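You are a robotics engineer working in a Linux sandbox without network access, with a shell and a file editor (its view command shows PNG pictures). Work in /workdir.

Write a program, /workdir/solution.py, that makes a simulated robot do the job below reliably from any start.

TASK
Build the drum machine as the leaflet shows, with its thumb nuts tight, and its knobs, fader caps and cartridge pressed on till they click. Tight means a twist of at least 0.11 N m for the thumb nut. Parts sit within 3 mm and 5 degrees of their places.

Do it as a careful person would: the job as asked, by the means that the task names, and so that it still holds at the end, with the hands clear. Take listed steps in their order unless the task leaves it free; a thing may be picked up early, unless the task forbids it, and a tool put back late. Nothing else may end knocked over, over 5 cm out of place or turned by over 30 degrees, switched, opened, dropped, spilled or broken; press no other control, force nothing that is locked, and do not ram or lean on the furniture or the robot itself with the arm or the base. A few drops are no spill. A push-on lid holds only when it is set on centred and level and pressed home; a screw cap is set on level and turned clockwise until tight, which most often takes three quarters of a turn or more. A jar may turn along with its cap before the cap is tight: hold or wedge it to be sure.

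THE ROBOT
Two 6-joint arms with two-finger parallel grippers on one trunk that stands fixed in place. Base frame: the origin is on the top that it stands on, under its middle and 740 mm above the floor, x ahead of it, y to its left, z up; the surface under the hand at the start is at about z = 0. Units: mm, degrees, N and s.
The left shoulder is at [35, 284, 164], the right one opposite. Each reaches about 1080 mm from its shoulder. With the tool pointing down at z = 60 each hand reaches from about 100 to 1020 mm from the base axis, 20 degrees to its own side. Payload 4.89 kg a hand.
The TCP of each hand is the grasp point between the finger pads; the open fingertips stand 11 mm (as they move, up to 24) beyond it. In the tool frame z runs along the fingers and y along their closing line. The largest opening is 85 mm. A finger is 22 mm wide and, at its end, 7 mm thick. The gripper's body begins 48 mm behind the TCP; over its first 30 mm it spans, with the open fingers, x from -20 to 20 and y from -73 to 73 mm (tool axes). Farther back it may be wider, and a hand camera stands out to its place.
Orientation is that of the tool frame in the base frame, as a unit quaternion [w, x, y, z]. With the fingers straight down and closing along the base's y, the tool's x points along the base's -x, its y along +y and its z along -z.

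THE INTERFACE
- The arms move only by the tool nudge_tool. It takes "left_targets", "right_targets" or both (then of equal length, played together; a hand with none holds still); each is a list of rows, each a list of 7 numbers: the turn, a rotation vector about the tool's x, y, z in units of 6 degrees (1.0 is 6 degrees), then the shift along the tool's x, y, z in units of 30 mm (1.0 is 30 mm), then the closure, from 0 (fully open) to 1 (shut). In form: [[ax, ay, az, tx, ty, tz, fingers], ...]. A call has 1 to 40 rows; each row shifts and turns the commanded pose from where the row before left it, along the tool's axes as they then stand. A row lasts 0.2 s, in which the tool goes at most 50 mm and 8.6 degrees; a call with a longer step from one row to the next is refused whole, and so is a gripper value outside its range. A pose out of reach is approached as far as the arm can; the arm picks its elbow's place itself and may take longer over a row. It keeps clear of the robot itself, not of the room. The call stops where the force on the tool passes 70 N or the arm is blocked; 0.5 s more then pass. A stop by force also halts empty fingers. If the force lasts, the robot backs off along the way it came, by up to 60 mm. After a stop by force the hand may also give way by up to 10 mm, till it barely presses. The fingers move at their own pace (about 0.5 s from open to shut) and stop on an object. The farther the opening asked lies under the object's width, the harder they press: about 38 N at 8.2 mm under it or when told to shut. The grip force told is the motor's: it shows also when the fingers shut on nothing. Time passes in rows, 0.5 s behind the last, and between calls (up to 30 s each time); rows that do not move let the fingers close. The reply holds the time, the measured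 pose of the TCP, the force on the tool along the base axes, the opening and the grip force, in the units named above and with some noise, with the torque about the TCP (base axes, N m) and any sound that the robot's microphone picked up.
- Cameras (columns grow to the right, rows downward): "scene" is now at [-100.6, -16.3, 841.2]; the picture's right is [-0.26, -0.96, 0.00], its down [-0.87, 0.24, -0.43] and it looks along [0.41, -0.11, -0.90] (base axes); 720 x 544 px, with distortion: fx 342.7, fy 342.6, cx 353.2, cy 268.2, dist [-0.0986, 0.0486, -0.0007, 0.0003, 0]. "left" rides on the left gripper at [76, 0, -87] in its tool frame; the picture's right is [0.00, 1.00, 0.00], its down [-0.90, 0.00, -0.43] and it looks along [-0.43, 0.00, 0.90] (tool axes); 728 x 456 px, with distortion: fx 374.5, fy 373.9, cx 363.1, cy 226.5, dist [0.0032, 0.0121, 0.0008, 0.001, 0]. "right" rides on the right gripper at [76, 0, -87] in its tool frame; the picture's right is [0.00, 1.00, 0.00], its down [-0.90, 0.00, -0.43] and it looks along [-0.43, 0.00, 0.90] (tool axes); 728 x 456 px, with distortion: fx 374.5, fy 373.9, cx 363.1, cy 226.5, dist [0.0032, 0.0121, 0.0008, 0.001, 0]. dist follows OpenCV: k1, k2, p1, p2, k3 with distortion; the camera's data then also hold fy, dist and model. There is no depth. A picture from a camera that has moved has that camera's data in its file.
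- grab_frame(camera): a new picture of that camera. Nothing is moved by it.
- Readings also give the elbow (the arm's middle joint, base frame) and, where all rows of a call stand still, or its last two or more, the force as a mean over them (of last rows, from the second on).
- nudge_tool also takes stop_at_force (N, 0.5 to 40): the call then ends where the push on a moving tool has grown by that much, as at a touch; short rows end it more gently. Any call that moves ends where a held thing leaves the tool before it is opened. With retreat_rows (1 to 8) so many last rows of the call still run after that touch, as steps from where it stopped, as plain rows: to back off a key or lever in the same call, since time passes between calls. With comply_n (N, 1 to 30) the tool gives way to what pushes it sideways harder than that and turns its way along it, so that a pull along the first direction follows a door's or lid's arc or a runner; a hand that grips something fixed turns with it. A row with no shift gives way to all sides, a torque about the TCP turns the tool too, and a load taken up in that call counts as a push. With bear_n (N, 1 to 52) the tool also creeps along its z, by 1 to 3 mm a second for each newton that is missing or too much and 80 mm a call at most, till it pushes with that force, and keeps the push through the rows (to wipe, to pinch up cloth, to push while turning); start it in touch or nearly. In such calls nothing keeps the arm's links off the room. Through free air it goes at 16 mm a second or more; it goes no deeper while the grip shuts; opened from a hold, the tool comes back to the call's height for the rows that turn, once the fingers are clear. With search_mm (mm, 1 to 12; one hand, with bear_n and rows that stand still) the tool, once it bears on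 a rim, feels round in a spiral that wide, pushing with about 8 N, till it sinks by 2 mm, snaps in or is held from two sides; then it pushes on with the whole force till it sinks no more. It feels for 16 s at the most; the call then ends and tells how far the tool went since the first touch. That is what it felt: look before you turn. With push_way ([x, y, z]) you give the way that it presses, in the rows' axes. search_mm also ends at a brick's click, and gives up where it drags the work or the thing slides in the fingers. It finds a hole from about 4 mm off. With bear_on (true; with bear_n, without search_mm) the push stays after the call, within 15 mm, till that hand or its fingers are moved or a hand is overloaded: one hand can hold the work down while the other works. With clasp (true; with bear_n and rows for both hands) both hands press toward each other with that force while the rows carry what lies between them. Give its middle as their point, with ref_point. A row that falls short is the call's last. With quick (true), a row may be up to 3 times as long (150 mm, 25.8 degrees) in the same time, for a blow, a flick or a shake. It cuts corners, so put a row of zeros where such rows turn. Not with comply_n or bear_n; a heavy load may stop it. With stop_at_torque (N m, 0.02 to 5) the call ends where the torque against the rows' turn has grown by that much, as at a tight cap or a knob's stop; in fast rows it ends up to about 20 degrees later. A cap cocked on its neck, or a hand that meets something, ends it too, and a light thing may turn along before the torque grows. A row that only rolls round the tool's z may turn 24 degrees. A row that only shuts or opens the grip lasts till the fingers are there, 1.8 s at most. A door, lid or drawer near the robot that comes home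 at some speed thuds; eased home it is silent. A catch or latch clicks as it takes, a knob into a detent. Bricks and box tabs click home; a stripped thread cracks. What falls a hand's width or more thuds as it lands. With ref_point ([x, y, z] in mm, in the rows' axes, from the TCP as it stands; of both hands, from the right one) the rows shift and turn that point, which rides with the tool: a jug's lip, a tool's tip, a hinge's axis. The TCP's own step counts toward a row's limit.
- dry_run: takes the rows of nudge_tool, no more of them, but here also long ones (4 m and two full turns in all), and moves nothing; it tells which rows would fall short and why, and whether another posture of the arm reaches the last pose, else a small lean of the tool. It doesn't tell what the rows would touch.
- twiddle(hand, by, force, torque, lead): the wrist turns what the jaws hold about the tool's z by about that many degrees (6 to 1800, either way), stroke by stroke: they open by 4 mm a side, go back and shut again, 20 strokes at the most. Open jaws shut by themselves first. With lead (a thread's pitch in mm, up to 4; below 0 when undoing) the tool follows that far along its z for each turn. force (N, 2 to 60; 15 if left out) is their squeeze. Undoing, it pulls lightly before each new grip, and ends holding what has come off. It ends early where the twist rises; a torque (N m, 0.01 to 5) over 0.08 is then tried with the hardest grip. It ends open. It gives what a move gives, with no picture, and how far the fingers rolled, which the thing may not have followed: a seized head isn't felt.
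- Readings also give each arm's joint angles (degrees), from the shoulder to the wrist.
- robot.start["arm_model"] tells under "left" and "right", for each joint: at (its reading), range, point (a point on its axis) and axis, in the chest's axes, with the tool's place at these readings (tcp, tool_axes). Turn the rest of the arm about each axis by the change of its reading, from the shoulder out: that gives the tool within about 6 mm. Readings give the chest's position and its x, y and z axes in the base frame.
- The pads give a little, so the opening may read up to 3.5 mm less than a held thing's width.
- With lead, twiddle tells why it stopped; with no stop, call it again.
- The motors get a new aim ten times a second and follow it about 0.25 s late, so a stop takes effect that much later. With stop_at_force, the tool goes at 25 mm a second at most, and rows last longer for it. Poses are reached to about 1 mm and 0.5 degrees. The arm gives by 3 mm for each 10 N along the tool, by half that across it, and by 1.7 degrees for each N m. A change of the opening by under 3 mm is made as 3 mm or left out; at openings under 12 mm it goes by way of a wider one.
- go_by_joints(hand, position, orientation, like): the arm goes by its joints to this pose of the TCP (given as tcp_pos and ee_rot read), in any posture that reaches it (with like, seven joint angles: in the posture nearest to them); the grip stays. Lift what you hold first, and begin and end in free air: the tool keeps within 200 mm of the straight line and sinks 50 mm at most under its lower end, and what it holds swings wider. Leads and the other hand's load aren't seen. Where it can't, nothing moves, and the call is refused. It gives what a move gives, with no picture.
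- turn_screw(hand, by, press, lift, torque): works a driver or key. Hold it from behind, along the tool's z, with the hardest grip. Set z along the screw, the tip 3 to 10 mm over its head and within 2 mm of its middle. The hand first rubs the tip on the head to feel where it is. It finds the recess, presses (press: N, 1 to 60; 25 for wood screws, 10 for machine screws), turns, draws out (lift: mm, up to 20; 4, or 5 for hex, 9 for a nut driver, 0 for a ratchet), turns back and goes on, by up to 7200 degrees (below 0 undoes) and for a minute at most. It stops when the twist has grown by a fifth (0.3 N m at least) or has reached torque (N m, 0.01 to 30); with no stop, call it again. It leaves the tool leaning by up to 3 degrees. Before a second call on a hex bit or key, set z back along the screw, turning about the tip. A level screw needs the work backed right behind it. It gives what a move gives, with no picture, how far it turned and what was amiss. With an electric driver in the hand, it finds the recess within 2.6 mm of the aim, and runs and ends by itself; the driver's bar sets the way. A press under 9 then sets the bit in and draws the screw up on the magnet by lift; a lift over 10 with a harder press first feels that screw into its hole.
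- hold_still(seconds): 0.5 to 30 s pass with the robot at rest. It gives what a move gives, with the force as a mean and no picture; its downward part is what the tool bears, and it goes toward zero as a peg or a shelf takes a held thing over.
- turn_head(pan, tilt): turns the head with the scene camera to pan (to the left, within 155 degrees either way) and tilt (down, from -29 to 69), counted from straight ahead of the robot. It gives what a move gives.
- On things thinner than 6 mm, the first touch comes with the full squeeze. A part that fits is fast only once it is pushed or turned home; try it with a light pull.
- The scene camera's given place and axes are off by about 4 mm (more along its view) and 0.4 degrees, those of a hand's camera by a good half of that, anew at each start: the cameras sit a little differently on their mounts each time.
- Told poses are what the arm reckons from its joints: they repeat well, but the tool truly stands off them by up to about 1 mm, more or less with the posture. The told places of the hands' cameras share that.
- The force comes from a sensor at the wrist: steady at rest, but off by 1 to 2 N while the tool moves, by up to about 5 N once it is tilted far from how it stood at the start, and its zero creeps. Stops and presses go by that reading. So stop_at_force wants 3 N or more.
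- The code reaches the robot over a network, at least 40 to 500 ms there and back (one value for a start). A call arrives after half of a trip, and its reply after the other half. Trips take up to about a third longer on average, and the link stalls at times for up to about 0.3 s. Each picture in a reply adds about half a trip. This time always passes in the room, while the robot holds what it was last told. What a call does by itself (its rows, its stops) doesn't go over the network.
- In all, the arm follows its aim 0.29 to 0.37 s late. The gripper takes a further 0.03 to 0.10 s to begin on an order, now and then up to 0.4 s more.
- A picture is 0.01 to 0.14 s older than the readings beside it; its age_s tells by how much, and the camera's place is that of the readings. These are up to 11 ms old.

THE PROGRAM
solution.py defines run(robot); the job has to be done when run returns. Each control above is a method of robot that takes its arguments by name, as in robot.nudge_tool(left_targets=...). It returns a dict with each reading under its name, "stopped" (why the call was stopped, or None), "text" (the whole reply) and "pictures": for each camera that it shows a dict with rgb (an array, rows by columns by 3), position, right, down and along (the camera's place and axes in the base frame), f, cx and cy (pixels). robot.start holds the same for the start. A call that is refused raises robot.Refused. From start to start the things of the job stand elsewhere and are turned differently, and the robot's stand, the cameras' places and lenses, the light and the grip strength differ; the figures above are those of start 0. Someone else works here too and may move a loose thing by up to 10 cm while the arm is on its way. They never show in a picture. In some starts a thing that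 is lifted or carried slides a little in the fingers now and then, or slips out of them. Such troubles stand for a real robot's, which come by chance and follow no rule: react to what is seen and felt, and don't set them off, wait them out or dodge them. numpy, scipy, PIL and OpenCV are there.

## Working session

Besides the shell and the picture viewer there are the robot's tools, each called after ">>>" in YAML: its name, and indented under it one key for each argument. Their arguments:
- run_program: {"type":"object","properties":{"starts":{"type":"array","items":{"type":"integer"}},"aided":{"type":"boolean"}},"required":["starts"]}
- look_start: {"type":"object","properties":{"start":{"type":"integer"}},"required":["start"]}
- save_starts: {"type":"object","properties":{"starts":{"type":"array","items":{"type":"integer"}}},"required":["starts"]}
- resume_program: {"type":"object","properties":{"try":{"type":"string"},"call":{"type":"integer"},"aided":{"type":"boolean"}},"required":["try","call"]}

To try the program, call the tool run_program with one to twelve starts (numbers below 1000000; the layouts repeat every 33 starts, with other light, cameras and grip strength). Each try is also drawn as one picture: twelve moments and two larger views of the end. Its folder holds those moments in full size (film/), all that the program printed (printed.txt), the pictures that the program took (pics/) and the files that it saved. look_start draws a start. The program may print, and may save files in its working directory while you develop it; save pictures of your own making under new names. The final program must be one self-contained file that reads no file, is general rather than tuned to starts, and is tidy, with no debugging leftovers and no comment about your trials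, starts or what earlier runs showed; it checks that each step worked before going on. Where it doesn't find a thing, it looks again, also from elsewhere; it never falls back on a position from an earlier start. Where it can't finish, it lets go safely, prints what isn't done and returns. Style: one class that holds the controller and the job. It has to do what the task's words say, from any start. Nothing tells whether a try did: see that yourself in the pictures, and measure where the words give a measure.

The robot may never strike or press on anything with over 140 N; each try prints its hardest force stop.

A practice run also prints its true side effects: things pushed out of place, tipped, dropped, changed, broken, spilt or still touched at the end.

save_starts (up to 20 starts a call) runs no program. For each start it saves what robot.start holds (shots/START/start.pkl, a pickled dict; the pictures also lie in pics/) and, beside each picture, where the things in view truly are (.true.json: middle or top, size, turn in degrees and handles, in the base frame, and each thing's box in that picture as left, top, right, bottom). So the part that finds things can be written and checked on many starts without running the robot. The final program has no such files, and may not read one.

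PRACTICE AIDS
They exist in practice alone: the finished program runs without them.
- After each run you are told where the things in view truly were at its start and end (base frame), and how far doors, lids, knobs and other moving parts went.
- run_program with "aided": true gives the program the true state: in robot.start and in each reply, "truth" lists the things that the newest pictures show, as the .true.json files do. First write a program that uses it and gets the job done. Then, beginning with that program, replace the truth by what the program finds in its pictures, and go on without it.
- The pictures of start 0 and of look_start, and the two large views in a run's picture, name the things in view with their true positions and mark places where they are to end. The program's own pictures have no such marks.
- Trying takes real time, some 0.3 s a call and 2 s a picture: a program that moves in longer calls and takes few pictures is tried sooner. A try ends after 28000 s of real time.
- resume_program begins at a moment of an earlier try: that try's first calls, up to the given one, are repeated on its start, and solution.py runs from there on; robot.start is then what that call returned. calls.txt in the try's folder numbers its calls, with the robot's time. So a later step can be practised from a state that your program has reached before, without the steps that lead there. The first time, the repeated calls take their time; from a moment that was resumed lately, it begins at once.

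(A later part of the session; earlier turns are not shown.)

```bash
cd /workdir && cat src/f_robot.py
```

```text
# ---------------------------------------------------------------- the controller and the job

SURVEY = (("right", 400, -270, 0), ("right", 330, -560, -90), ("right", 250, -190, 180),
          ("left", 400, 140, 0), ("left", 250, 150, 180))
SEARCH = (("right", 440, -40, 0), ("left", 440, 120, 40), ("right", 430, -400, -30), ("left", 380, 300, 0),
          ("right", 330, -120, 90), ("left", 300, 60, -90), ("right", 300, -700, -90), ("left", 240, 20, 0),
          ("right", 240, -120, 0), ("right", 400, -560, 0))


class DrumMachineBuilder:
    """Drives the two arms and builds the drum machine."""

    def __init__(self, robot):
        self.robot, self.reading, self.sounds = robot, robot.start, ""
        self.aim = {hand: self.tool(hand) for hand in HANDS}
        self.opening = dict.fromkeys(HANDS, 85.0)
        self.mount, self.wood = {}, {}
        self.bare, self.clutter = np.zeros(MAP_SIZE, bool), np.zeros(MAP_SIZE, bool)
        self.case = self.panel = self.held = None
        self.case_seen = self.panel_on = False
        self.loose, self.fitted = [], []

    # ------------------------------------------------------------ moving

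    def tool(self, hand):
        w, x, y, z = self.reading[hand + "_ee_rot"]
        pose = shift(*self.reading[hand + "_tcp_pos"])
        pose[:3, :3] = Rotation.from_quat([x, y, z, w]).as_matrix()
        return pose

    def width(self, hand):
        return self.reading[hand + "_width"]

    def listen(self, reading):
        self.reading = reading
        self.sounds += str(reading.get("heard", ""))

    def move(self, hand, poses, opening=None, step=45.0, angle=8.0, **options):
        """Moves through the poses and tells whether the hand got to the last one unhindered."""
        if opening is not None:
            self.opening[hand] = opening
        steps = steps_along(self.aim[hand], poses, step, angle) or [self.aim[hand]]
        for first in range(0, len(steps), 39):
            path = [self.aim[hand], *steps[first:first + 39]]
            rows = [row_between(a, b, self.opening[hand]) for a, b in zip(path, path[1:] + path[-1:])]
            self.listen(self.robot.nudge_tool(**{hand + "_targets": rows}, **options))
            if not (self.reading["stopped"] or options or self.is_at(hand, path[-1], 2)):
                self.listen(self.robot.nudge_tool(**{hand + "_targets": rows[-1:] * 2}))
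            if self.reading["stopped"] or "bear_n" in options or not self.is_at(hand, path[-1], 4):
                self.aim[hand] = self.tool(hand)
                return False
            self.aim[hand] = path[-1]
        return True

    def is_at(self, hand, pose, tolerance):
        return max(apart(pose, self.tool(hand))) < tolerance

    def grip(self, hand, opening):
        self.move(hand, [], opening)

    def feel(self, hand, goal, force=6.0, slack=0.0):
        """Goes slowly toward goal and tells whether it got there without a touch.

        A stop further than slack from the goal counts only if it comes again at the same place."""
        force += lean(goal) / 25
        left = np.inf
        for _ in range(4):
            if self.move(hand, [goal], step=5.0, angle=2.0, stop_at_force=force):
                return True
            before, left = left, apart(goal, self.aim[hand])[0]
            if left < slack or before - left < 1.5:
                break
        return False

    def line_up(self, hand, goal):
        """Goes to goal by feel and takes out the sideways error that the joints leave."""
        if not self.feel(hand, goal):
            return False
        for _ in range(3):
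            error = (goal - self.tool(hand))[:2, 3]
            if np.linalg.norm(error) < 0.25:
                break
            self.move(hand, [shift(*0.8 * error) @ self.aim[hand]])
        return True

    def rise(self, hand, height=CARRY):
        if self.aim[hand][2, 3] < height - 1:
            self.move(hand, [raised(self.aim[hand], 6), at_height(self.aim[hand], height)], step=25.0)

    def make_way(self, hand, poses, loads=()):
        """Parks the other arm where it is clear of this one at these poses, and of what it carries."""
        other = other_hand(hand)
        body = np.vstack([body_at(hand, [pose for pose in poses if arm_joints(hand, pose) is not None]), *loads])
        merits = [min(gap(body, parked), 40) + 15 * (apart(self.aim[other], park)[0] < 10)
                  for park, parked in zip(PARKS[other], PARKED_BODIES[other])]
        park = PARKS[other][int(np.argmax(merits))]
        if apart(self.aim[other], park)[0] >= 10:
            self.rise(other)
            self.fly(other, park)

    def turn_back(self, hand, way, **pace):
        """Goes back along a way from where the hand has come to a stop on it."""
        nearest = np.argmin([sum(apart(pose, self.aim[hand])) for pose in way])
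        self.move(hand, way[:max(nearest, 1)][::-1], **pace)

    def fly(self, hand, goal, opening=None):
        """Goes through the air to goal and tells whether it got there with what it holds; if hindered, it turns back."""
        other, held = other_hand(hand), self.width(hand) if opening is None else 0.0
        way = way_through_air(hand, self.aim[hand], goal, self.room(), body_at(other, [self.aim[other]]))
        arrived = self.move(hand, way[1:], opening)
        if self.width(hand) < held - 4:
            return False
        if not arrived:
            self.turn_back(hand, way)
        return arrived

    def travel(self, hand, goal, opening=None, then=()):
        """Takes the hand to goal, with the other arm out of its way; then lists poses that it is to reach from there."""
        self.make_way(hand, [goal, at_height(goal, 280), *then, *(route(hand, self.aim[hand], goal) or [])])
        if not self.fly(hand, goal, opening):
            return False
        error = inverse(goal) @ self.tool(hand)
        self.aim[hand] = nudged(goal, 0.5 * np.r_[error[:3, 3], rotvec(error)])
        return True

    # ------------------------------------------------------------ seeing

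    def look(self, hand):
        picture = self.robot.grab_frame(camera=hand)["pictures"][hand]
        tool = told_pose(picture) @ inverse(MOUNT)
        tool[:3, 3] = self.reading[hand + "_tcp_pos"]
        view = make_view(picture, tool @ self.mount.get(hand, MOUNT))
        view.tool, view.hidden = tool, covered(view, placed(tool, hand_blocks(self.width(hand))))
        self.wood[hand] = weigh_colours(view, self.wood.get(hand))
        return view

    def fitted_blocks(self):
        return [corners for part in self.fitted for corners in placed(part.pose, SHAPES[part.kind])]

    def blocks(self, without=None, parts=True):
        """The known things as blocks, but for the one that is to be taken."""
        things = [(part, part_blocks(part)) for part in self.loose if parts]
        things += [] if self.case is None else [(self.case, placed(self.case, CASE_BLOCKS + self.fitted_blocks()))]
        things += [] if self.panel is None else [(self.panel, placed(self.panel, PANEL_BLOCKS))]
        return [corners for thing, blocks in things for corners in blocks if thing is not without]

    def room(self, without=None):
        return map_room(self.bare, self.clutter, self.blocks(without), self.blocks())

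    def parts_in(self, view):
        """The parts that a view shows on the table, clear of the machine and of the other kit."""
        unit_blocks = self.blocks(parts=False)
        behind = covered(view, unit_blocks, 0)
        return [part for part in find_parts(view) if part.merit > 0.45 and sample(behind, [part.pixel]).item() < 0.5
                and sample(stamp(unit_blocks) + self.clutter, cells(part.pose[None, :3, 3]), 1).item() == 0]

    def take_stock(self, view):
        """Brings the map and the list of loose parts up to date with a view."""
        bare = bare_table(view)
        self.bare |= bare
        for part in self.loose:
            part.seen = False
        for found in self.parts_in(view):
            near = [part for part in self.loose if part.colour == found.colour and not part.seen
                    and apart(part.pose, found.pose)[0] < 20]
            if not near:
                found.blind = []
                self.loose.append(found)
            part = near[0] if near else found
            if found.oriented and not part.oriented:
                part.pose, part.oriented = nearest_alike(part.kind, part.pose, found.pose), True
            if found.scale > 0.8 * part.scale or apart(part.pose, found.pose)[0] > 5 or found.kind != part.kind:
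                vars(part).update(vars(found), oriented=part.oriented,
                                  pose=nearest_alike(found.kind, found.pose, part.pose))
            part.seen = True
        self.loose = [part for part in self.loose if part.seen or sample(
            bare, cells(apply(part.pose, block(3, 3, 5, 9)))).mean() < 0.8]

    def scout(self, hand, x, y, yaw):
        """Looks over the table from on high."""
        if not self.travel(hand, flat(x, y, yaw, 330) @ DOWN, 0):
            return
        view = self.look(hand)
        if not self.case_seen:
            self.find_case(view)
        if not self.panel_on:
            panel = find_loose_panel(view)
            self.panel = panel.pose if panel else self.panel
        self.take_stock(view)

    def search(self, what, find, near=()):
        """Looks from one place after another, first at the points in near, till find() gives something."""
        close = [("left" if y > 100 else "right", np.clip(x - 110, 250, 400), y, 0) for x, y in near]
        for place in (*close, *SEARCH, *SURVEY, None):
            found = find()
            if found:
                return found
            if place is not None:
                hand, x, y, yaw = place
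                self.scout(hand, x, max(y, table_end(self.bare) + 150), yaw)
        raise RuntimeError(f"{what} was not found")

    def find_case(self, view, held=()):
        """Measures the case, or the panel on it, in a view; tells whether that worked."""
        edges, height = (PANEL_EDGES, PANEL_SEAT) if self.panel_on else (CASE_EDGES, 0.0)
        fit = None
        if self.case is not None:
            hidden = view.hidden | covered(view, placed(self.case, self.fitted_blocks()) + list(held))
            fit = refind(view, edges, raised(levelled(self.case), height), [3, 3, 1.5, 0.2, 0.2, 1], hidden)
        fit = fit or find_unit(view, edges, height + PANEL_THICKNESS if self.panel_on else 24, height)
        self.case_seen = fit is not None
        if self.case_seen:
            self.case = raised(fit.pose, -height)
            self.panel = fit.pose if self.panel_on else self.panel
        return self.case_seen

    def calibrate(self, hand):
        """Finds how the hand's camera sits on it, from views of the case from four sides."""
        room, sightings = self.room(), []
        poses = [min((self.case @ flat(x, y, yaw, 170) @ DOWN for x in (0, -60, 60, -110, 110) for y in (0, 40)),
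                     key=lambda pose: pose_cost(hand, pose, 0, room)) for yaw in (20, 110, 200, 290)]
        poses = [pose for pose in poses if pose_cost(hand, pose, 0, room) < 60]
        for pose in sorted(poses, key=lambda pose: arm_joints(hand, pose)[5]):
            if self.travel(hand, pose, 0):
                view = self.look(hand)
                if self.find_case(view):
                    sightings.append((view.tool, inverse(view.pose) @ self.case))
                self.take_stock(view)
        self.mount[hand] = fit_mount(sightings) if sightings else MOUNT
```

```bash
cd /workdir && cat src/g_job.py
```

```text
    # ------------------------------------------------------------ carrying a part

    def plan_part(self, part, seat):
        """A plan that takes the part to its seat or, where that is better, first to a free spot on the table."""
        room, kind = self.room(without=part), part.kind
        idle = [hand for hand in HANDS if self.aim[hand][2, 3] > 500]
        goals = [(goal, 0) for goal in (alike(kind, self.case @ seat) if kind != "cartridge" else [self.case @ seat])]

        def direct(part):
            if kind == "nut":
                return (plan_carry(part, upright_grips(kind, [0]), goals, room, idle, (0, 40, 80, 120, 160))
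                        or plan_carry(part, upright_grips(kind, [0]), goals, room, idle, (0, 40)))
            return plan_carry(part, upright_grips(kind), goals, room, idle)

        if lean(part.pose) > 30:
            return plan_standing_up(part, room, idle)
        plan = direct(part)
        if plan is not None:
            plan.seat = inverse(self.case) @ plan.goal
        if plan is None or plan.cost > 20:
            relay = plan_carry(part, upright_grips(kind), set_down_poses(kind, free_spots(room)), room, idle)
            onward = relay and direct(SimpleNamespace(pose=relay.goal, blind=[]))
            if onward:
                relay.cost += onward.cost + 15
                return cheapest([plan, relay])
        return plan

    def take(self, plan):
        """Looks at the part from close by and picks it up; tells whether it is in the hand."""
        hand, part, opening = plan.hand, plan.part, plan.width + 12
        if hand not in self.mount:
            self.calibrate(hand)
        before, above = part.pose, at_height(part.pose @ plan.grip, CARRY)
        part.seen = False
        if self.travel(hand, above, opening, [before @ plan.grip]):
            self.take_stock(self.look(hand))
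        if part.seen:
            pick, (distance, angle) = part.pose @ plan.grip, apart(before, part.pose)
            if distance > 8 or angle > 15 or pose_cost(hand, pick, opening, self.room(part)) > plan.pick_cost + 15:
                return False
            if self.move(hand, [at_height(pick, CARRY - 25)]) and self.feel(hand, pick):
                self.grasp(plan, part.pose)
            self.rise(hand)
        part.blind.append(apply(above, MOUNT[:3, 3]))
        if self.held is not None or len(part.blind) > 3:
            self.forget(part)
        return self.held is not None

    def forget(self, part):
        self.loose = [other for other in self.loose if other is not part]

    def grasp(self, plan, pose):
        """Shuts the fingers on the thing at this pose; opens them again if it is not between them."""
        opening = self.opening[plan.hand]
        plan.grip = inverse(pose) @ self.tool(plan.hand)
        plan.grip[:3, 3] -= plan.grip[:3, 1] * (plan.grip[:3, 1] @ plan.grip[:3, 3])
        self.grip(plan.hand, 0)
        self.held = plan
        if not self.holds(plan):
            self.grip(plan.hand, opening)
        return self.held is not None

    def holds(self, plan):
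        if not -4 < self.width(plan.hand) - plan.width < 2:
            self.held = None
        return self.held is not None

    def let_go(self, plan):
        self.grip(plan.hand, plan.width + 6)
        self.held = None

    def bring(self, plan, goal):
        """Carries the held part to above goal; tells whether it got there."""
        pose = goal @ plan.grip
        arrived = self.holds(plan) and self.travel(plan.hand, at_height(pose, CARRY), then=[pose])
        return self.holds(plan) and arrived

    def set_down(self, plan, goal=None):
        """Sets the held part on the table: at goal or, if there is none or something is in the way, where it can."""
        hand, part = plan.hand, plan.part
        for _ in range(4):
            if goal is None:
                room = self.room()
                goal = min((pose for pose, _ in set_down_poses(part.kind, free_spots(room), (0, 90))),
                           key=lambda pose: pose_cost(hand, pose @ plan.grip, plan.width + 6, room))
            pose = goal @ plan.grip
            if self.bring(plan, goal) and self.move(hand, [raised(pose, 65)]):
                self.feel(hand, raised(pose, -1), slack=4)
            if not self.holds(plan):
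                break
            if self.tool(hand)[2, 3] < pose[2, 3] + 9:
                self.let_go(plan)
                part.pose, part.scale, part.blind = goal if lean(goal) > 45 else levelled(goal), 0.0, []
                self.loose.append(part)
                break
            self.rise(hand)
            self.clutter |= stamp(placed(goal, SHAPES[part.kind])) > 0
            goal = None
        else:
            raise RuntimeError(f"the {part.colour} {part.kind} could not be set down")
        self.rise(hand)

    # ------------------------------------------------------------ fitting a part

    def hover(self, plan):
        """Brings the held part over its seat and measures the case from there; tells whether that worked."""
        hand = plan.hand
        for _ in range(3):
            before = self.case
            if not self.bring(plan, before @ plan.seat):
                break
            held = placed(self.tool(hand) @ inverse(plan.grip), SHAPES[plan.part.kind])
            if self.find_case(self.look(hand), held) and max(apart(before, self.case)) < 6:
                return True
            if not self.case_seen:
                self.rise(hand, 300)
                self.find_case(self.look(hand))
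            if not self.case_seen or pose_cost(hand, self.case @ plan.seat @ plan.grip, plan.width + 6, self.room()) > 150:
                break
        return False

    def bear(self, hand, force, **options):
        """Presses straight down."""
        way = [float(value) for value in -self.aim[hand][2, :3]]
        self.move(hand, [self.aim[hand]] * 5, bear_n=force, push_way=way, **options)

    def insert(self, plan):
        """Feels the held part into its fit; tells whether it went in."""
        hand, rule, goal = plan.hand, KINDS[plan.part.kind], self.case @ plan.seat @ plan.grip

        def is_down():
            return self.tool(hand)[2, 3] < goal[2, 3] + rule.rest + 2.5

        self.sounds = ""
        self.move(hand, [at_height(goal, CARRY - 20)])
        if not self.line_up(hand, raised(goal, rule.rim + 12)):
            return False
        self.feel(hand, raised(self.aim[hand], -rule.rim - 15), 5, slack=rule.rest + 6)
        if not self.holds(plan) or (is_down() and not rule.snaps):
            return self.holds(plan)
        self.bear(hand, 25 if rule.snaps else 8, search_mm=3)
        return is_down() or "snap" in self.sounds or "two sides" in (self.reading["stopped"] or "")

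    def twiddle(self, hand, turns, **options):
        """Turns a nut clockwise, or back, for as many strokes as one call takes; gives by how many turns."""
        self.listen(self.robot.twiddle(hand=hand, by=360 * turns, lead=float(np.copysign(PITCH, turns)), **options))
        self.aim[hand], self.opening[hand] = self.tool(hand), self.width(hand)
        return abs(float(self.reading.get("fingers rolled", 0))) / 360

    def screw_down(self, plan):
        """Turns the nut on its stud till it is tight; where the fingers slip, a lower twist that is enough will do."""
        hand, turns = plan.hand, 0.0
        self.line_up(hand, at_height(self.tool(hand), (self.case @ plan.seat @ plan.grip)[2, 3] + KINDS["nut"].rest))
        for limit, torque in ((7.2, 0.2), (8.0, 0.16), (8.8, 0.14)):
            while turns < limit - 0.1:
                turns += max(0.3, self.twiddle(hand, min(5.0, limit - turns), torque=torque))
                if "torque asked" in (self.reading["stopped"] or ""):
                    return True
        return False

    def touch_top(self, plan):
        """Sets the shut fingertips on the part and gives how far its top stands over where it belongs."""
        hand, top = plan.hand, np.vstack(SHAPES[plan.part.kind])[:, 2].max()
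        pose = self.aim[hand].copy()
        pose[:3, 3] = apply(self.case @ plan.seat, [0, 0, top]) - tip_reach(0) * pose[:3, 2]
        pose = raised(pose, 11 * np.sin(np.radians(lean(pose))))
        self.move(hand, [at_height(self.aim[hand], pose[2, 3] + 22), raised(pose, 20)], step=15.0)
        self.grip(hand, 0)
        self.feel(hand, raised(pose, -6), 4, slack=8)
        return self.tool(hand)[2, 3] - pose[2, 3]

    def make_fast(self, plan):
        """Lets go of the part and screws or presses it home; gives whether it is home, and how high it stands."""
        kind = plan.part.kind
        self.let_go(plan)
        tight = kind != "nut" or self.screw_down(plan)
        self.let_go(plan)
        excess = self.touch_top(plan)
        if KINDS[kind].snaps and -3 < excess < 9 and (excess > 1 or "snap" not in self.sounds):
            self.bear(plan.hand, 32)
            excess = self.touch_top(plan)
        return tight and -3 < excess < 2, excess

    def take_off(self, plan, excess):
        """Takes a part that is not home off its fit again; tells whether it is in the hand."""
        hand, pose = plan.hand, raised(self.case @ plan.seat, max(excess, 0))
        self.move(hand, [raised(self.aim[hand], 10)])
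        self.travel(hand, at_height(pose @ plan.grip, CARRY), plan.width + 10)
        if self.line_up(hand, pose @ plan.grip) and self.grasp(plan, pose) and plan.part.kind == "nut":
            turns = max(excess, 0) / PITCH
            while turns < 7.5:
                turns += max(0.3, self.twiddle(hand, max(-5.0, turns - 7.6), force=25))
            self.grip(hand, 0)
        self.move(hand, [raised(self.aim[hand], 25)], step=5.0)
        return self.holds(plan)

    def put_on(self, plan):
        """Takes the held part to its seat on the machine and makes it fast; tells whether that worked."""
        for _ in range(3):
            if not self.hover(plan):
                break
            if self.insert(plan):
                home, excess = self.make_fast(plan)
                if home:
                    self.rise(plan.hand)
                    self.fitted.append(SimpleNamespace(kind=plan.part.kind, colour=plan.part.colour, pose=plan.seat))
                    return True
                self.take_off(plan, excess)
            self.rise(plan.hand)
        if self.holds(plan):
            self.set_down(plan)
        return False

    def fit_part(self, kind, colour, seat):
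        def known():
            return [part for part in self.loose if (part.kind, part.colour) == (kind, colour)]

        def best_plan():
            ready = [part for part in known() if part.oriented]
            return (cheapest(self.plan_part(part, seat) for part in ready if lean(part.pose) < 30)
                    or cheapest(self.plan_part(part, seat) for part in ready if lean(part.pose) >= 30))

        last = []
        for _ in range(12):
            self.search("the case", lambda: self.case_seen)
            plan = self.search(f"a {colour} {kind} that a hand can carry", best_plan,
                               [part.pose[:2, 3] for part in known()] + last)
            if self.take(plan):
                if plan.seat is None:
                    self.set_down(plan, plan.goal)
                elif self.put_on(plan):
                    return
            last = [self.aim[plan.hand][:2, 3]]
        raise RuntimeError(f"the {colour} {kind} did not go on")

    # ------------------------------------------------------------ the panel

    def find_panel(self, view):
        """Measures the loose panel in a view; tells whether that worked."""
        tipping = 0.2 if self.panel[2, 3] < 10 else 2.0
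        fit = refind(view, PANEL_EDGES, self.panel, [3, 3, 1.5, tipping, tipping, 1]) or find_loose_panel(view)
        self.panel = fit.pose if fit else None
        return fit is not None

    def panel_in_hand(self, plan):
        """Measures how the held panel hangs in the hand; gives its pose, or None."""
        view = self.look(plan.hand)
        fit = refind(view, moved_edges(inverse(plan.grip), PANEL_EDGES), view.tool, [3, 1, 3, 2, 2, 1])
        if not self.holds(plan) or fit is None:
            return None
        plan.grip = plan.grip @ inverse(fit.pose) @ view.tool
        return view.tool @ inverse(plan.grip)

    def take_panel(self, plan):
        """Measures the case, then the panel, and lifts the panel; tells whether it hangs well in the hand."""
        hand, case, panel = plan.hand, self.case, self.panel
        if hand not in self.mount:
            self.calibrate(hand)
        if panel[2, 3] < 10 and not (self.travel(hand, at_height(case @ plan.grip, CARRY), 30)
                                     and self.find_case(self.look(hand)) and max(apart(case, self.case)) < 8):
            return False
        if not (self.travel(hand, at_height(panel @ plan.pick, CARRY), 30, [pose @ plan.grip for pose in plan.way])
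                and self.find_panel(self.look(hand)) and max(apart(panel, self.panel)) < 8):
            return False
        plan.start = levelled(self.panel) if panel[2, 3] < 10 else self.panel
        self.make_way(hand, [pose @ plan.grip for pose in plan.way], map(panel_body, plan.way))
        self.move(hand, [at_height(plan.start @ plan.pick, CARRY - 15)])
        if self.line_up(hand, raised(plan.start @ plan.pick, 6)):
            self.grip(hand, 15)
            self.feel(hand, raised(self.aim[hand], -12), 4, slack=8)
            self.grip(hand, 0)
            self.held = plan
        if self.holds(plan):
            self.move(hand, [raised(self.aim[hand], 25), plan.way[0] @ plan.grip], **GENTLY)
            pose = self.panel_in_hand(plan)
            if pose is not None and lean(pose) < 4:
                return True
        self.put_panel_back(plan)
        return False

    def put_panel_back(self, plan):
        """Lowers the panel, if it is held, to where it was taken from, and lifts the hand off it."""
        if self.holds(plan):
            self.feel(plan.hand, raised(plan.start @ plan.grip, -1), slack=4)
        self.grip(plan.hand, 30)
        self.held = None
        self.rise(plan.hand)

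    def lay_panel(self, plan):
        """Carries the panel to the case and lowers it over the pads and shafts; tells whether it lies home."""
        hand, seat = plan.hand, at_height(levelled(self.case), self.case[2, 3] + PANEL_SEAT)
        way = [*plan.way[:-1], at_height(seat, PANEL_CARRY)]
        hangs = all(self.move(hand, [pose @ plan.grip for pose in way[first:first + 5]], **GENTLY)
                    and self.panel_in_hand(plan) is not None for first in range(0, len(way), 5))
        for x, y, yaw in ((0, 0, 0), (0, 0, 0), (0, 1, 0), (0, -1, 0), (1, 0, 0), (-1, 0, 0), (0, 0, 0.4), (0, 0, -0.4)):
            if not hangs:
                break
            self.line_up(hand, seat @ flat(x, y, yaw, 21) @ plan.grip)
            self.feel(hand, raised(self.aim[hand], -25), slack=7)
            pose = self.panel_in_hand(plan)
            if pose is not None and np.abs(apply(inverse(seat) @ pose, PANEL_BLOCKS[0][:4])[:, 2]).max() < 5:
                self.grip(hand, 19)
                self.held, self.panel = None, pose
                self.rise(hand)
                self.panel_on = self.find_panel(self.look(hand)) and max(apart(seat, self.panel)) < 3
                return self.panel_on
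            self.move(hand, [at_height(self.aim[hand], PANEL_CARRY + plan.grip[2, 3])], **GENTLY)
            hangs = self.panel_in_hand(plan) is not None
        if self.holds(plan):
            self.move(hand, [raised(self.aim[hand], 50)], **GENTLY)
            self.turn_back(hand, [raised(pose @ plan.grip, 50) for pose in way], **GENTLY)
        else:
            self.panel = None
        self.put_panel_back(plan)
        return False

    def fit_panel(self):
        def best_plan():
            if self.panel is None:
                return None
            return plan_panel(self.panel, raised(self.case, PANEL_SEAT), self.room(without=self.panel))

        for _ in range(6):
            self.search("the case", lambda: self.case_seen)
            plan = self.search("the panel, where a hand can carry it,", best_plan)
            if self.take_panel(plan) and self.lay_panel(plan):
                return
        raise RuntimeError("the panel did not go on")

    # ------------------------------------------------------------ the job

    def survey(self):
        for hand in HANDS:
            back = self.aim[hand].copy()
            back[0, 3], back[2, 3] = min(back[0, 3], 420), 380
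            self.move(hand, [back], 0)
        for place in SURVEY:
            self.scout(*place)
        self.search("the case", lambda: self.case_seen)
        self.clutter = other_work(self.bare, self.blocks())

    def steps(self):
        yield "survey", self.survey
        for (x, colour), y in itertools.product(zip(COLUMNS, COLOURS), WELL_ROWS):
            yield f"{colour} pad", functools.partial(self.fit_part, "pad", colour, shift(x, y, BOARD))
        yield "panel", self.fit_panel
        for x, y in STUDS:
            yield "thumb nut", functools.partial(self.fit_part, "nut", "yellow", shift(x, y, 37))
        for x, colour in zip(COLUMNS, COLOURS):
            yield f"{colour} knob", functools.partial(self.fit_part, "knob", colour, shift(x, POT_ROW, 38))
        for x, y in LEVERS:
            yield "fader cap", functools.partial(self.fit_part, "cap", "black", flat(x, y, 90, 38))
        yield "cartridge", functools.partial(self.fit_part, "cartridge", "orange", shift(*SOCKET, 17))

    def clear_away(self):
        """Lowers what is still held till it rests, lets go of it and lifts both hands clear."""
        if self.held is not None:
            self.feel(self.held.hand, at_height(self.aim[self.held.hand], 0))
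            self.let_go(self.held)
        for hand in HANDS:
            self.rise(hand, 260)

    def build(self):
        steps = list(self.steps())
        try:
            while steps:
                steps[0][1]()
                del steps[0]
        except (RuntimeError, self.robot.Refused) as trouble:
            print(f"Stopped: {trouble}. Not done: {', '.join(name for name, _ in steps)}.")
        else:
            print("The drum machine is built.")
        self.clear_away()


def run(robot):
    DrumMachineBuilder(robot).build()
```

```bash
cd /workdir && cat src/c_see.py src/d_kit.py
```

```text
# ---------------------------------------------------------------- pictures

MOUNT = shift(75.8, 0, -87.7) @ turn(y=-25.5) @ turn(z=90)


def told_pose(picture):
    left, _, right = np.linalg.svd(np.column_stack([picture["right"], picture["down"], picture["along"]]))
    pose = shift(*picture["position"])
    pose[:3, :3] = left @ right
    return pose


def make_view(picture, pose):
    lens = np.array([[picture["f"], 0, picture["cx"]], [0, picture["fy"], picture["cy"]], [0, 0, 1]])
    rgb = np.asarray(picture["rgb"], np.float32)
    return SimpleNamespace(rgb=rgb, pose=pose, lens=lens, dist=np.array(picture["dist"], float),
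                           hidden=np.zeros(rgb.shape[:2], bool))


def project(view, points):
    """The pixels of these points; those behind or far beside the camera land outside the picture."""
    local = (np.asarray(points, float) - view.pose[:3, 3]) @ view.pose[:3, :3]
    depth = np.maximum(local[..., 2], 1e-3)
    x, y = np.clip(local[..., 0] / depth, -2, 2), np.clip(local[..., 1] / depth, -2, 2)
    k1, k2, p1, p2, k3 = view.dist
    r2 = x * x + y * y
    gain = 1 + r2 * (k1 + r2 * (k2 + r2 * k3))
    bent = np.stack([x * gain + 2 * p1 * x * y + p2 * (r2 + 2 * x * x),
                     y * gain + 2 * p2 * x * y + p1 * (r2 + 2 * y * y)], -1)
    return bent * np.diag(view.lens)[:2] + view.lens[:2, 2]


def on_level(view, pixels, z):
    """Where the rays of these pixels meet the level z."""
    plain = cv2.undistortPoints(np.asarray(pixels, float).reshape(-1, 1, 2), view.lens, view.dist).reshape(-1, 2)
    rays = np.column_stack([plain, np.ones(len(plain))]) @ view.pose[:3, :3].T
    return view.pose[:3, 3] + rays * ((z - view.pose[2, 3]) / np.minimum(rays[:, 2:], -0.05))


def covered(view, blocks, margin=3):
    """The mask of the pixels that these convex blocks cover."""
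    mask = np.zeros(view.hidden.shape, np.uint8)
    for block in blocks:
        cv2.fillConvexPoly(mask, cv2.convexHull(np.round(project(view, block)).astype(np.int32)), 1)
    return cv2.dilate(mask, np.ones((2 * margin + 1, 2 * margin + 1), np.uint8)) > 0


def large_patches(mask, size):
    return cv2.morphologyEx(mask.astype(np.uint8), cv2.MORPH_OPEN, np.ones((size, size), np.uint8))


def sample(image, pixels, outside=0):
    pixels = np.asarray(pixels, np.float32).reshape(len(pixels), -1, 2)
    return cv2.remap(np.asarray(image, np.float32), pixels[..., 0], pixels[..., 1], cv2.INTER_LINEAR,
                     borderValue=outside)


# ---------------------------------------------------------------- fitting edges
# An edge is a row of a point, its direction, and the side from which it is seen (zero: any).

def line_edges(start, end, count, side=(0, 0, 0)):
    start, end = np.array(start, float), np.array(end, float)
    points = start + (end - start) * np.linspace(0, 1, count + 2)[1:-1, None]
    return np.hstack([points, np.tile([*unit(end - start), *side], (count, 1))])


def ring_edges(x, y, z, radius, count, facing=0):
    angle = np.arange(count) * 2 * np.pi / count
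    out = np.column_stack([np.cos(angle), np.sin(angle), np.zeros(count)])
    return np.hstack([[x, y, z] + radius * out, np.cross(UP, out), facing * out])


def frame_edges(x, y, z, half_x, half_y, facing=0, pitch=6.0, leeway=0.0):
    """A rectangle; with facing 1 its sides count only from without, with -1 only from within, but for some leeway."""
    corners = [np.array([x + a * half_x, y + b * half_y, z]) for a, b in ((-1, -1), (1, -1), (1, 1), (-1, 1))]
    return np.vstack([line_edges(a, b, max(1, int(np.linalg.norm(b - a) / pitch)),
                                 facing * np.cross(unit(b - a), UP) + leeway * UP)
                      for a, b in zip(corners, corners[1:] + corners[:1])])


def moved_edges(pose, edges):
    return np.hstack([apply(pose, edges[:, :3]), edges[:, 3:6] @ pose[:3, :3].T, edges[:, 6:] @ pose[:3, :3].T])


def edges_in_sight(view, edges, hidden):
    """Which edges can be seen, their pixels and their normals in the picture."""
    pixels = project(view, edges[:, :3])
    along = unit(project(view, edges[:, :3] + 0.1 * edges[:, 3:6]) - pixels)
    turned_to = (unit(view.pose[:3, 3] - edges[:, :3]) * edges[:, 6:]).sum(1)
    seen = ((turned_to > 0.02) | ~edges[:, 6:].any(1)) & (sample(hidden, pixels, 1)[:, 0] < 0.1)
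    seen &= ((pixels > 6) & (pixels < np.array(hidden.shape[::-1]) - 7)).all(1)
    return seen, pixels[seen], along[seen] @ [[0, -1], [1, 0]]


def nearest_contrast(image, pixels, normals, reach):
    """How far along each normal the best edge lies, and whether there is one. In a one-channel image only falls count."""
    steps = np.arange(-reach - 3, reach + 3.01, 0.5)
    line = pixels[:, None] + normals[:, None] * steps[:, None]
    across = (normals @ [[0, 1], [-1, 0]])[:, None]
    profile = sum(sample(image, line + k * across) for k in (-1.2, 0, 1.2)) / 3
    if image.ndim == 2:
        slope = -5 * gaussian_filter1d(profile, 1.3, axis=1, order=1)
    else:
        slope = np.linalg.norm(gaussian_filter1d(np.sqrt(profile + 8), 1.3, axis=1, order=1), axis=2)
    before, here, after = slope[:, 5:-7], slope[:, 6:-6], slope[:, 7:-5]
    merit = here * ((here >= before) & (here >= after)) * np.exp(-0.5 * (steps[6:-6] / reach) ** 2)
    rows, best = np.arange(len(pixels)), merit.argmax(1)
    a, b, c = before[rows, best], here[rows, best], after[rows, best]
    return steps[6:-6][best] + 0.25 * (a - c) / np.minimum(a - 2 * b + c, -1e-6), merit[rows, best] > 0.15


def nudged(pose, change):
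    return pose @ shift(*change[:3]) @ turn(*change[3:6])


def outline(view, blocks, pose):
    """The edges of the silhouette of a body of convex blocks, with their normals outward."""
    pixels = [project(view, apply(pose, block)).astype(np.float32) for block in blocks]
    hulls = [cv2.convexHull(corners, clockwise=False, returnPoints=False)[:, 0] for corners in pixels]
    rows = []
    for index, (block, corners, hull) in enumerate(zip(blocks, pixels, hulls)):
        others = [pixels[k][hulls[k]] for k in range(len(blocks)) if k != index]
        for a, b in zip(hull, np.roll(hull, -1)):
            count = min(int(np.linalg.norm(corners[b] - corners[a]) / 3) + 1, 30)
            for t in (np.arange(count) + 0.5) / count:
                spot = corners[a] + t * (corners[b] - corners[a])
                if all(cv2.pointPolygonTest(other, spot.tolist(), False) < 0 for other in others):
                    rows.append([*(block[a] + t * (block[b] - block[a])), *unit(block[b] - block[a]), 0, 0, 0])
    return np.array(rows).reshape(-1, 9)


def fit_edges(view, model, pose, spread, reaches=(8, 5, 3, 2, 2), hidden=None, paint=None):
    """Moves a model, within about spread (mm and degrees along its axes), till its edges lie on the picture's.

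    The model is an array of edges or, with a paint (a map of one colour), a list of blocks whose outline is used.
    Gives the pose, and the share and the count of the edges in sight that were met."""
    hidden = view.hidden if hidden is None else hidden
    change = np.zeros(7)
    prior = np.diag(1 / np.square([*spread, 1e-3 if paint is None else 0.8]))
    fit = SimpleNamespace(pose=pose, share=0.0, count=0)
    for reach in reaches:
        now = nudged(pose, change)
        edges = model if paint is None else outline(view, model, now)
        seen, pixels, normals = edges_in_sight(view, moved_edges(now, edges), hidden)
        if seen.sum() < 10:
            return SimpleNamespace(pose=pose, share=0.0, count=0)
        offsets, found = nearest_contrast(view.rgb if paint is None else paint, pixels, normals, reach)
        offsets -= change[6] - (0 if paint is None else 0.3)
        slopes = [((project(view, apply(nudged(pose, change[:6] + 0.01 * axis), edges[seen, :3])) - pixels)
                   * normals).sum(1) / 0.01 for axis in np.eye(6)]
        slopes, step = np.column_stack(slopes + [np.ones(len(pixels))]), np.zeros(7)
        for scale in (0.6, 0.4, 0.3, 0.25, 0.25, 0.25):
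            weights = found / (1 + ((offsets - slopes @ step) / (scale * reach)) ** 2) ** 2
            step = np.linalg.solve(slopes.T @ (slopes * weights[:, None]) + prior,
                                   slopes.T @ (weights * offsets) - prior @ change)
        change = change + step
        good = found & (np.abs(offsets - slopes @ step) < 0.8)
        fit = SimpleNamespace(pose=nudged(pose, change), share=good.mean(), count=good.sum())
    return fit


def fit_mount(sightings):
    """Where the camera sits on the hand, from pairs of the tool's pose and the case's pose before the camera."""
    first = sightings[0][0] @ MOUNT @ sightings[0][1]
    level = flat(*first[:2, 3], heading(first))

    def misses(x):
        errors = [inverse(nudged(level, x[6:])) @ tool @ nudged(MOUNT, x) @ seen for tool, seen in sightings]
        return np.concatenate([np.r_[error[:3, 3] / 0.35, rotvec(error) / 0.12] for error in errors]
                              + [x / [1.5, 1.5, 2.5, 0.2, 0.2, 0.2, 20, 20, 0.5, 0.1, 0.1, 5]])

    return nudged(MOUNT, least_squares(misses, np.zeros(12), loss="soft_l1", f_scale=2.0).x)


# ---------------------------------------------------------------- colours
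# A tint is log(red / green) and log(blue / green), less the table's, so that light and cast drop out.
# A second tint is that of the same plastic with a sheen on it.

TINTS = {"red": [(0.88, 0.17), (0.5, 0.3)], "yellow": [(0.05, -0.8)], "green": [(-0.9, -0.29), (-0.65, -0.02)],
         "blue": [(-0.6, 0.8)]}


def weigh_colours(view, wood=None):
    """Adds the maps of tint, light and bare table to a view. Gives the table's tint, sought near wood."""
    logs = np.log(cv2.GaussianBlur(view.rgb, (0, 0), 0.7) + 6)
    tint, light = logs[..., ::2] - logs[..., 1:2], logs.max(2)
    some = tint[::4, ::4][~view.hidden[::4, ::4]]
    if wood is None:
        counts, red, blue = np.histogram2d(*some.T, bins=20, range=[[-0.1, 0.5], [-0.75, -0.15]])
        row, column = np.unravel_index(cv2.GaussianBlur(counts, (3, 3), 0).argmax(), counts.shape)
        wood = np.array([red[row], blue[column]]) + 0.015
    for _ in range(3):
        near = some[np.linalg.norm(some - wood, axis=1) < 0.07]
        wood = np.median(near, 0) if len(near) > 1000 else wood
    view.tint = (tint - wood).astype(np.float32)
    woody = (np.linalg.norm(cv2.blur(view.tint, (3, 3)), axis=2) < 0.13) & ~view.hidden
    usual = np.median(light[woody]) if woody.sum() > 5000 else np.median(light)
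    weights = (woody & (light > usual - 0.7)).astype(np.float32)
    view.light = light - (cv2.blur(light * weights, (91, 91)) + 0.02 * usual) / (cv2.blur(weights, (91, 91)) + 0.02)
    view.table = woody & (view.light > -0.6)
    view.paints = {}
    return wood


def paint_of(view, colour):
    """A map that is about 1 on this colour and about 0 on the table."""
    if colour in view.paints:
        return view.paints[colour]
    red, blue = view.tint[..., 0], view.tint[..., 1]
    if colour == "black":
        paint = np.minimum(0.35 * np.clip(2.6 * blue - 1.6 * red, 0, 1) - 0.6 * view.light, 0.3 - 1.5 * view.light)
        paint -= 3 * np.maximum(np.hypot(red, blue) - 0.5, 0)
    elif colour == "orange":
        paint = np.minimum(2.0 * red, -2.6 * blue).clip(0, 1) * np.clip(2.0 + 2.0 * view.light, 0, 1)
        for contour in cv2.findContours((paint > 0.7).astype(np.uint8), cv2.RETR_EXTERNAL, cv2.CHAIN_APPROX_NONE)[0]:
            paint = np.maximum(paint, cv2.fillConvexPoly(np.zeros_like(paint), cv2.convexHull(contour), 0.9))
    else:
        paint = np.max([(a * red + b * blue - np.abs(b * red - a * blue)) / (a * a + b * b) for a, b in TINTS[colour]], 0)
        if colour == "yellow":
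            glare = np.maximum(2 * view.light - 0.5, (view.rgb[..., :2].min(2) - 205) / 40)
            paint = np.maximum(paint, np.minimum(glare, 2.0 - 4 * blue))
    view.paints[colour] = np.clip(paint, 0, 1.2).astype(np.float32)
    return view.paints[colour]


def blobs(view, colour):
    """The patches of one colour: their middle, hull, area and how much of their border is bare table."""
    mask = large_patches((paint_of(view, colour) > 0.42) & ~view.hidden, 3)
    found = []
    for contour in cv2.findContours(mask, cv2.RETR_EXTERNAL, cv2.CHAIN_APPROX_NONE)[0]:
        hull = cv2.convexHull(contour)
        moments = cv2.moments(hull)
        if not 50 < moments["m00"] < 40000:
            continue
        middle = np.array([moments["m10"], moments["m01"]]) / moments["m00"]
        rim = contour[:, 0] + 5 * unit(contour[:, 0] - middle)
        found.append(SimpleNamespace(middle=middle, hull=hull[:, 0].astype(float), area=moments["m00"],
                                     bare=sample(view.table, rim).mean(), cut=sample(view.hidden, rim, 1).mean()))
    return found


# ---------------------------------------------------------------- the kit
# Case and panel share a frame: x along the long side, y to the back, z up from the underside.

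COLOURS = ("red", "yellow", "green", "blue")
COLUMNS = (-92.0, -48.0, -4.0, 40.0)
WELL_ROWS = (-11.0, -55.0)
POT_ROW = 50.0
STUDS = ((-130.0, 70.0), (130.0, -70.0), (130.0, 70.0), (-130.0, -70.0))
LEVERS = ((75.0, -45.0), (103.0, -20.0))
SOCKET = (84.0, 50.0)
BOARD, PANEL_SEAT, PANEL_THICKNESS, PITCH = 14.0, 34.0, 3.0, 0.8


def block(half_x, half_y, bottom, top, x=0.0, y=0.0):
    return np.array([(x + a * half_x, y + b * half_y, z) for z in (bottom, top) for a in (-1, 1) for b in (-1, 1)])


def drum(radius, bottom, top, x=0.0, y=0.0, count=24):
    return np.vstack([ring_edges(x, y, z, radius, count)[:, :3] for z in (bottom, top)])


CASE_EDGES = np.vstack(
    [ring_edges(x, y, BOARD, 9, 12) for x in COLUMNS for y in WELL_ROWS]
    + [frame_edges(x, y, 18.8, 16.5, 16.5) for x in COLUMNS for y in WELL_ROWS]
    + [frame_edges(-26, -33, 18.8, 87, 43)]
    + [frame_edges(x, POT_ROW, z, 8, 8, facing, 5) for x in COLUMNS for z, facing in ((14.4, 1), (27.7, -1))]
    + [frame_edges(x, -32, 27.6, 5, 32) for x, _ in LEVERS]
    + [line_edges((-140, side * 84.6, 33.8), (140, side * 84.6, 33.8), 28, (0, -side, 0)) for side in (-1, 1)]
    + [line_edges((side * 154.7, -80, 32.8), (side * 154.7, 80, 32.8), 16, (-side, 0, 0)) for side in (-1, 1)])
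PANEL_EDGES = np.vstack(
    [ring_edges(x, POT_ROW, PANEL_THICKNESS, 16, 24) for x in COLUMNS]
    + [frame_edges(x, 10, PANEL_THICKNESS, 18, 2) for x in COLUMNS]
    + [frame_edges(x, y, PANEL_THICKNESS, 15.1, 15.1, 1) for x in COLUMNS for y in WELL_ROWS]
    + [ring_edges(x, y, PANEL_THICKNESS, 3.25, 8, 1) for x, y in STUDS]
    + [frame_edges(x, -32, PANEL_THICKNESS, 2.6, 25.5, 1) for x, _ in LEVERS]
    + [frame_edges(*SOCKET, PANEL_THICKNESS, 22.1, 6.1, 1), frame_edges(0, 0, PANEL_THICKNESS, 145, 85, -1, 7, 0.35)])

# Each part as convex blocks about its own axis, and the ways in which it can rest.
SHAPES = {"pad": [block(15.7, 15.7, 0, 4), np.vstack([block(13.65, 13.65, 4, 26), block(11, 11, 5, 30)])],
          "knob": [np.vstack([drum(10.3, 0, 2), drum(8.6, 17, 18)[24:]])],
          "nut": [drum(9.3, 5.8, 15), drum(5.5, 0, 5.8)],
          "cap": [np.vstack([block(12, 7, 0, 10.4), block(9, 6, 11, 16.6)])],
          "cartridge": [block(20, 5.3, 0, 42)]}
STANDING = np.eye(4)
CAP_LYING = shift(y=8, z=7) @ turn(x=90)
IN_HOLDER = shift(z=4.3)
AS_LAID_OUT = {"pad": [STANDING], "knob": [STANDING], "nut": [STANDING], "cap": [CAP_LYING, STANDING],
               "cartridge": [IN_HOLDER]}
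YAW_PERIOD = {"pad": 90, "knob": 1, "nut": 1, "cap": 360, "cartridge": 180}
KINDS_OF = {"red": ("pad", "knob"), "yellow": ("pad", "knob", "nut"), "green": ("pad", "knob"),
            "blue": ("pad", "knob"), "black": ("cap",), "orange": ("cartridge",)}
COMPASS = ring_edges(0, 0, 0, 1, 20)[:, :2]


# ---------------------------------------------------------------- finding things in a view

def find_unit(view, edges, height, floor=0.0, tipping=0.2):
    """The case or the panel that rests at floor, from two of its four coloured marks at this height; or None."""
    marks = []
    for x, colour in zip(COLUMNS, COLOURS):
        for blob in blobs(view, colour):
            spot = on_level(view, blob.middle, height)[0]
            width = np.ptp(on_level(view, blob.hull, height)[:, :2] @ COMPASS.T, axis=0)
            if blob.bare < 0.5 and 10 < width.min() and width.max() < 44:
                marks.append((x, spot))
    best = None
    for (x, spot), (other_x, other) in itertools.combinations(marks, 2):
        way = other - spot
        if x == other_x or abs(np.linalg.norm(way) - (other_x - x)) > 6 + tipping:
            continue
        guess = flat(*spot[:2], np.degrees(np.arctan2(way[1], way[0])), floor) @ shift(-x, -POT_ROW)
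        if best is not None and apart(guess, best.pose)[0] < 15 and apart(guess, best.pose)[1] < 8:
            continue
        fit = fit_edges(view, edges, guess, [5, 5, 1 + 2.5 * tipping, tipping, tipping, 3], (9, 6, 6, 4, 3, 2, 2))
        if fit.share > 0.6 and fit.count > (120 if best is None else best.count):
            best = fit
    return best


def refind(view, edges, pose, spread, hidden=None):
    """The fit of the case or the panel close to where it is expected, or None."""
    best = max((fit_edges(view, edges, pose, spread, reaches, hidden)
                for reaches in ((5, 3, 2, 2), (8, 5, 3, 2, 2), (14, 10, 7, 5, 3, 2, 2))), key=lambda fit: fit.count)
    return best if best.count >= 35 and best.share > (0.55 if best.count > 70 else 0.7) else None


def find_loose_panel(view):
    """The panel, lying on the table or else askew on something; or None."""
    fits = (find_unit(view, PANEL_EDGES, floor + PANEL_THICKNESS, floor, tipping)
            for floor, tipping in ((0, 0.2), (48, 3.0), (24, 5.0)))
    return next((fit for fit in fits if fit is not None), None)


def visible_blocks(kind, rest):
    blocks = [apply(rest, piece) for piece in SHAPES[kind]]
    return [np.maximum(piece, [-99, -99, 15]) for piece in blocks] if rest is IN_HOLDER else blocks


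def match_part(view, blob, kind, colour, rest, floor=0.0):
    """The pose in which a part of this kind, resting so, explains the blob best; or None."""
    blocks = visible_blocks(kind, rest)
    corners = np.vstack(blocks)
    spot = on_level(view, blob.middle, floor + corners[:, 2].min() + np.ptp(corners[:, 2]) / 2)[0]
    scale = view.lens[0, 0] / np.linalg.norm(spot - view.pose[:3, 3])
    period = YAW_PERIOD[kind] if lean(rest) < 30 else 360
    guesses = [flat(*spot[:2], yaw, floor) for yaw in range(0, period, 10)]
    misses = ((blob.hull @ COMPASS.T).max(0) + 1.2
              - (project(view, [apply(guess, corners) for guess in guesses]) @ COMPASS.T).max(1))
    slides = misses @ COMPASS / 10
    errors = np.sqrt(np.mean((misses - slides @ COMPASS.T) ** 2, axis=1))
    best, tipping = None, 3.0 if rest is IN_HOLDER else 0.01
    for index in range(len(guesses)):
        if errors[index] > min(errors[index - 1], errors[(index + 1) % len(errors)], 1.0 + 1.8 * scale):
            continue
        here, there = on_level(view, [blob.middle, blob.middle + slides[index]], spot[2])
        fit = fit_edges(view, blocks, shift(*(there - here)) @ guesses[index], [3, 3, 0.01, tipping, 0.01, 10],
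                        (4, 3, 2, 2), paint=paint_of(view, colour))
        merit = fit.share - 0.15 * errors[index] / (1 + scale)
        if fit.share > 0.5 and (best is None or merit > best.merit):
            level = flat(*apply(fit.pose, [0, 0, 36 * (rest is IN_HOLDER)])[:2], heading(fit.pose), floor)
            best = SimpleNamespace(kind=kind, colour=colour, pose=level @ rest, merit=merit, scale=scale,
                                   pixel=blob.middle)
    return best


def label_forward(view, pose):
    """The cartridge's pose with the label on its front, or None if the view shows neither broad face."""
    if unit(view.pose[:3, 3] - apply(pose, [0, 0, 28])) @ pose[:3, 1] > 0:
        pose = pose @ turn(z=180)
    if unit(view.pose[:3, 3] - apply(pose, [0, 0, 28])) @ pose[:3, 1] > -0.3:
        return None
    face = apply(pose, [(x, -6, z) for x in range(-10, 11, 4) for z in (24, 27, 30)])
    return pose if np.median(sample(view.tint[..., 1], project(view, face))) > -0.3 else pose @ turn(z=180)


def has_bore(view, pose):
    """Whether the middle of this part's top is much darker than the ring around it."""
    middle = sample(view.light, project(view, apply(pose, ring_edges(0, 0, 15, 1, 6)[:, :3]))).mean()
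    return middle < np.median(sample(view.light, project(view, apply(pose, ring_edges(0, 0, 15, 6, 12)[:, :3])))) - 0.3


def find_parts(view):
    """The loose parts that stand or lie on the bare table in a view."""
    parts = []
    for colour, kinds in KINDS_OF.items():
        for blob in blobs(view, colour):
            if blob.cut > 0.1 or blob.bare < {"orange": 0.0, "black": 0.6}.get(colour, 0.35):
                continue
            matches = [match_part(view, blob, kind, colour, rest) for kind in kinds for rest in AS_LAID_OUT[kind]]
            matches = [match for match in matches if match is not None]
            if colour == "yellow" and any(match.kind != "pad" and has_bore(view, match.pose) for match in matches):
                matches = [match for match in matches if match.kind == "nut"]
            else:
                matches = [match for match in matches if match.kind != "nut"]
            if matches:
                part = max(matches, key=lambda match: match.merit)
                turned = label_forward(view, part.pose) if part.kind == "cartridge" else part.pose
                part.pose, part.oriented = part.pose if turned is None else turned, turned is not None
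                parts.append(part)
    return parts
```

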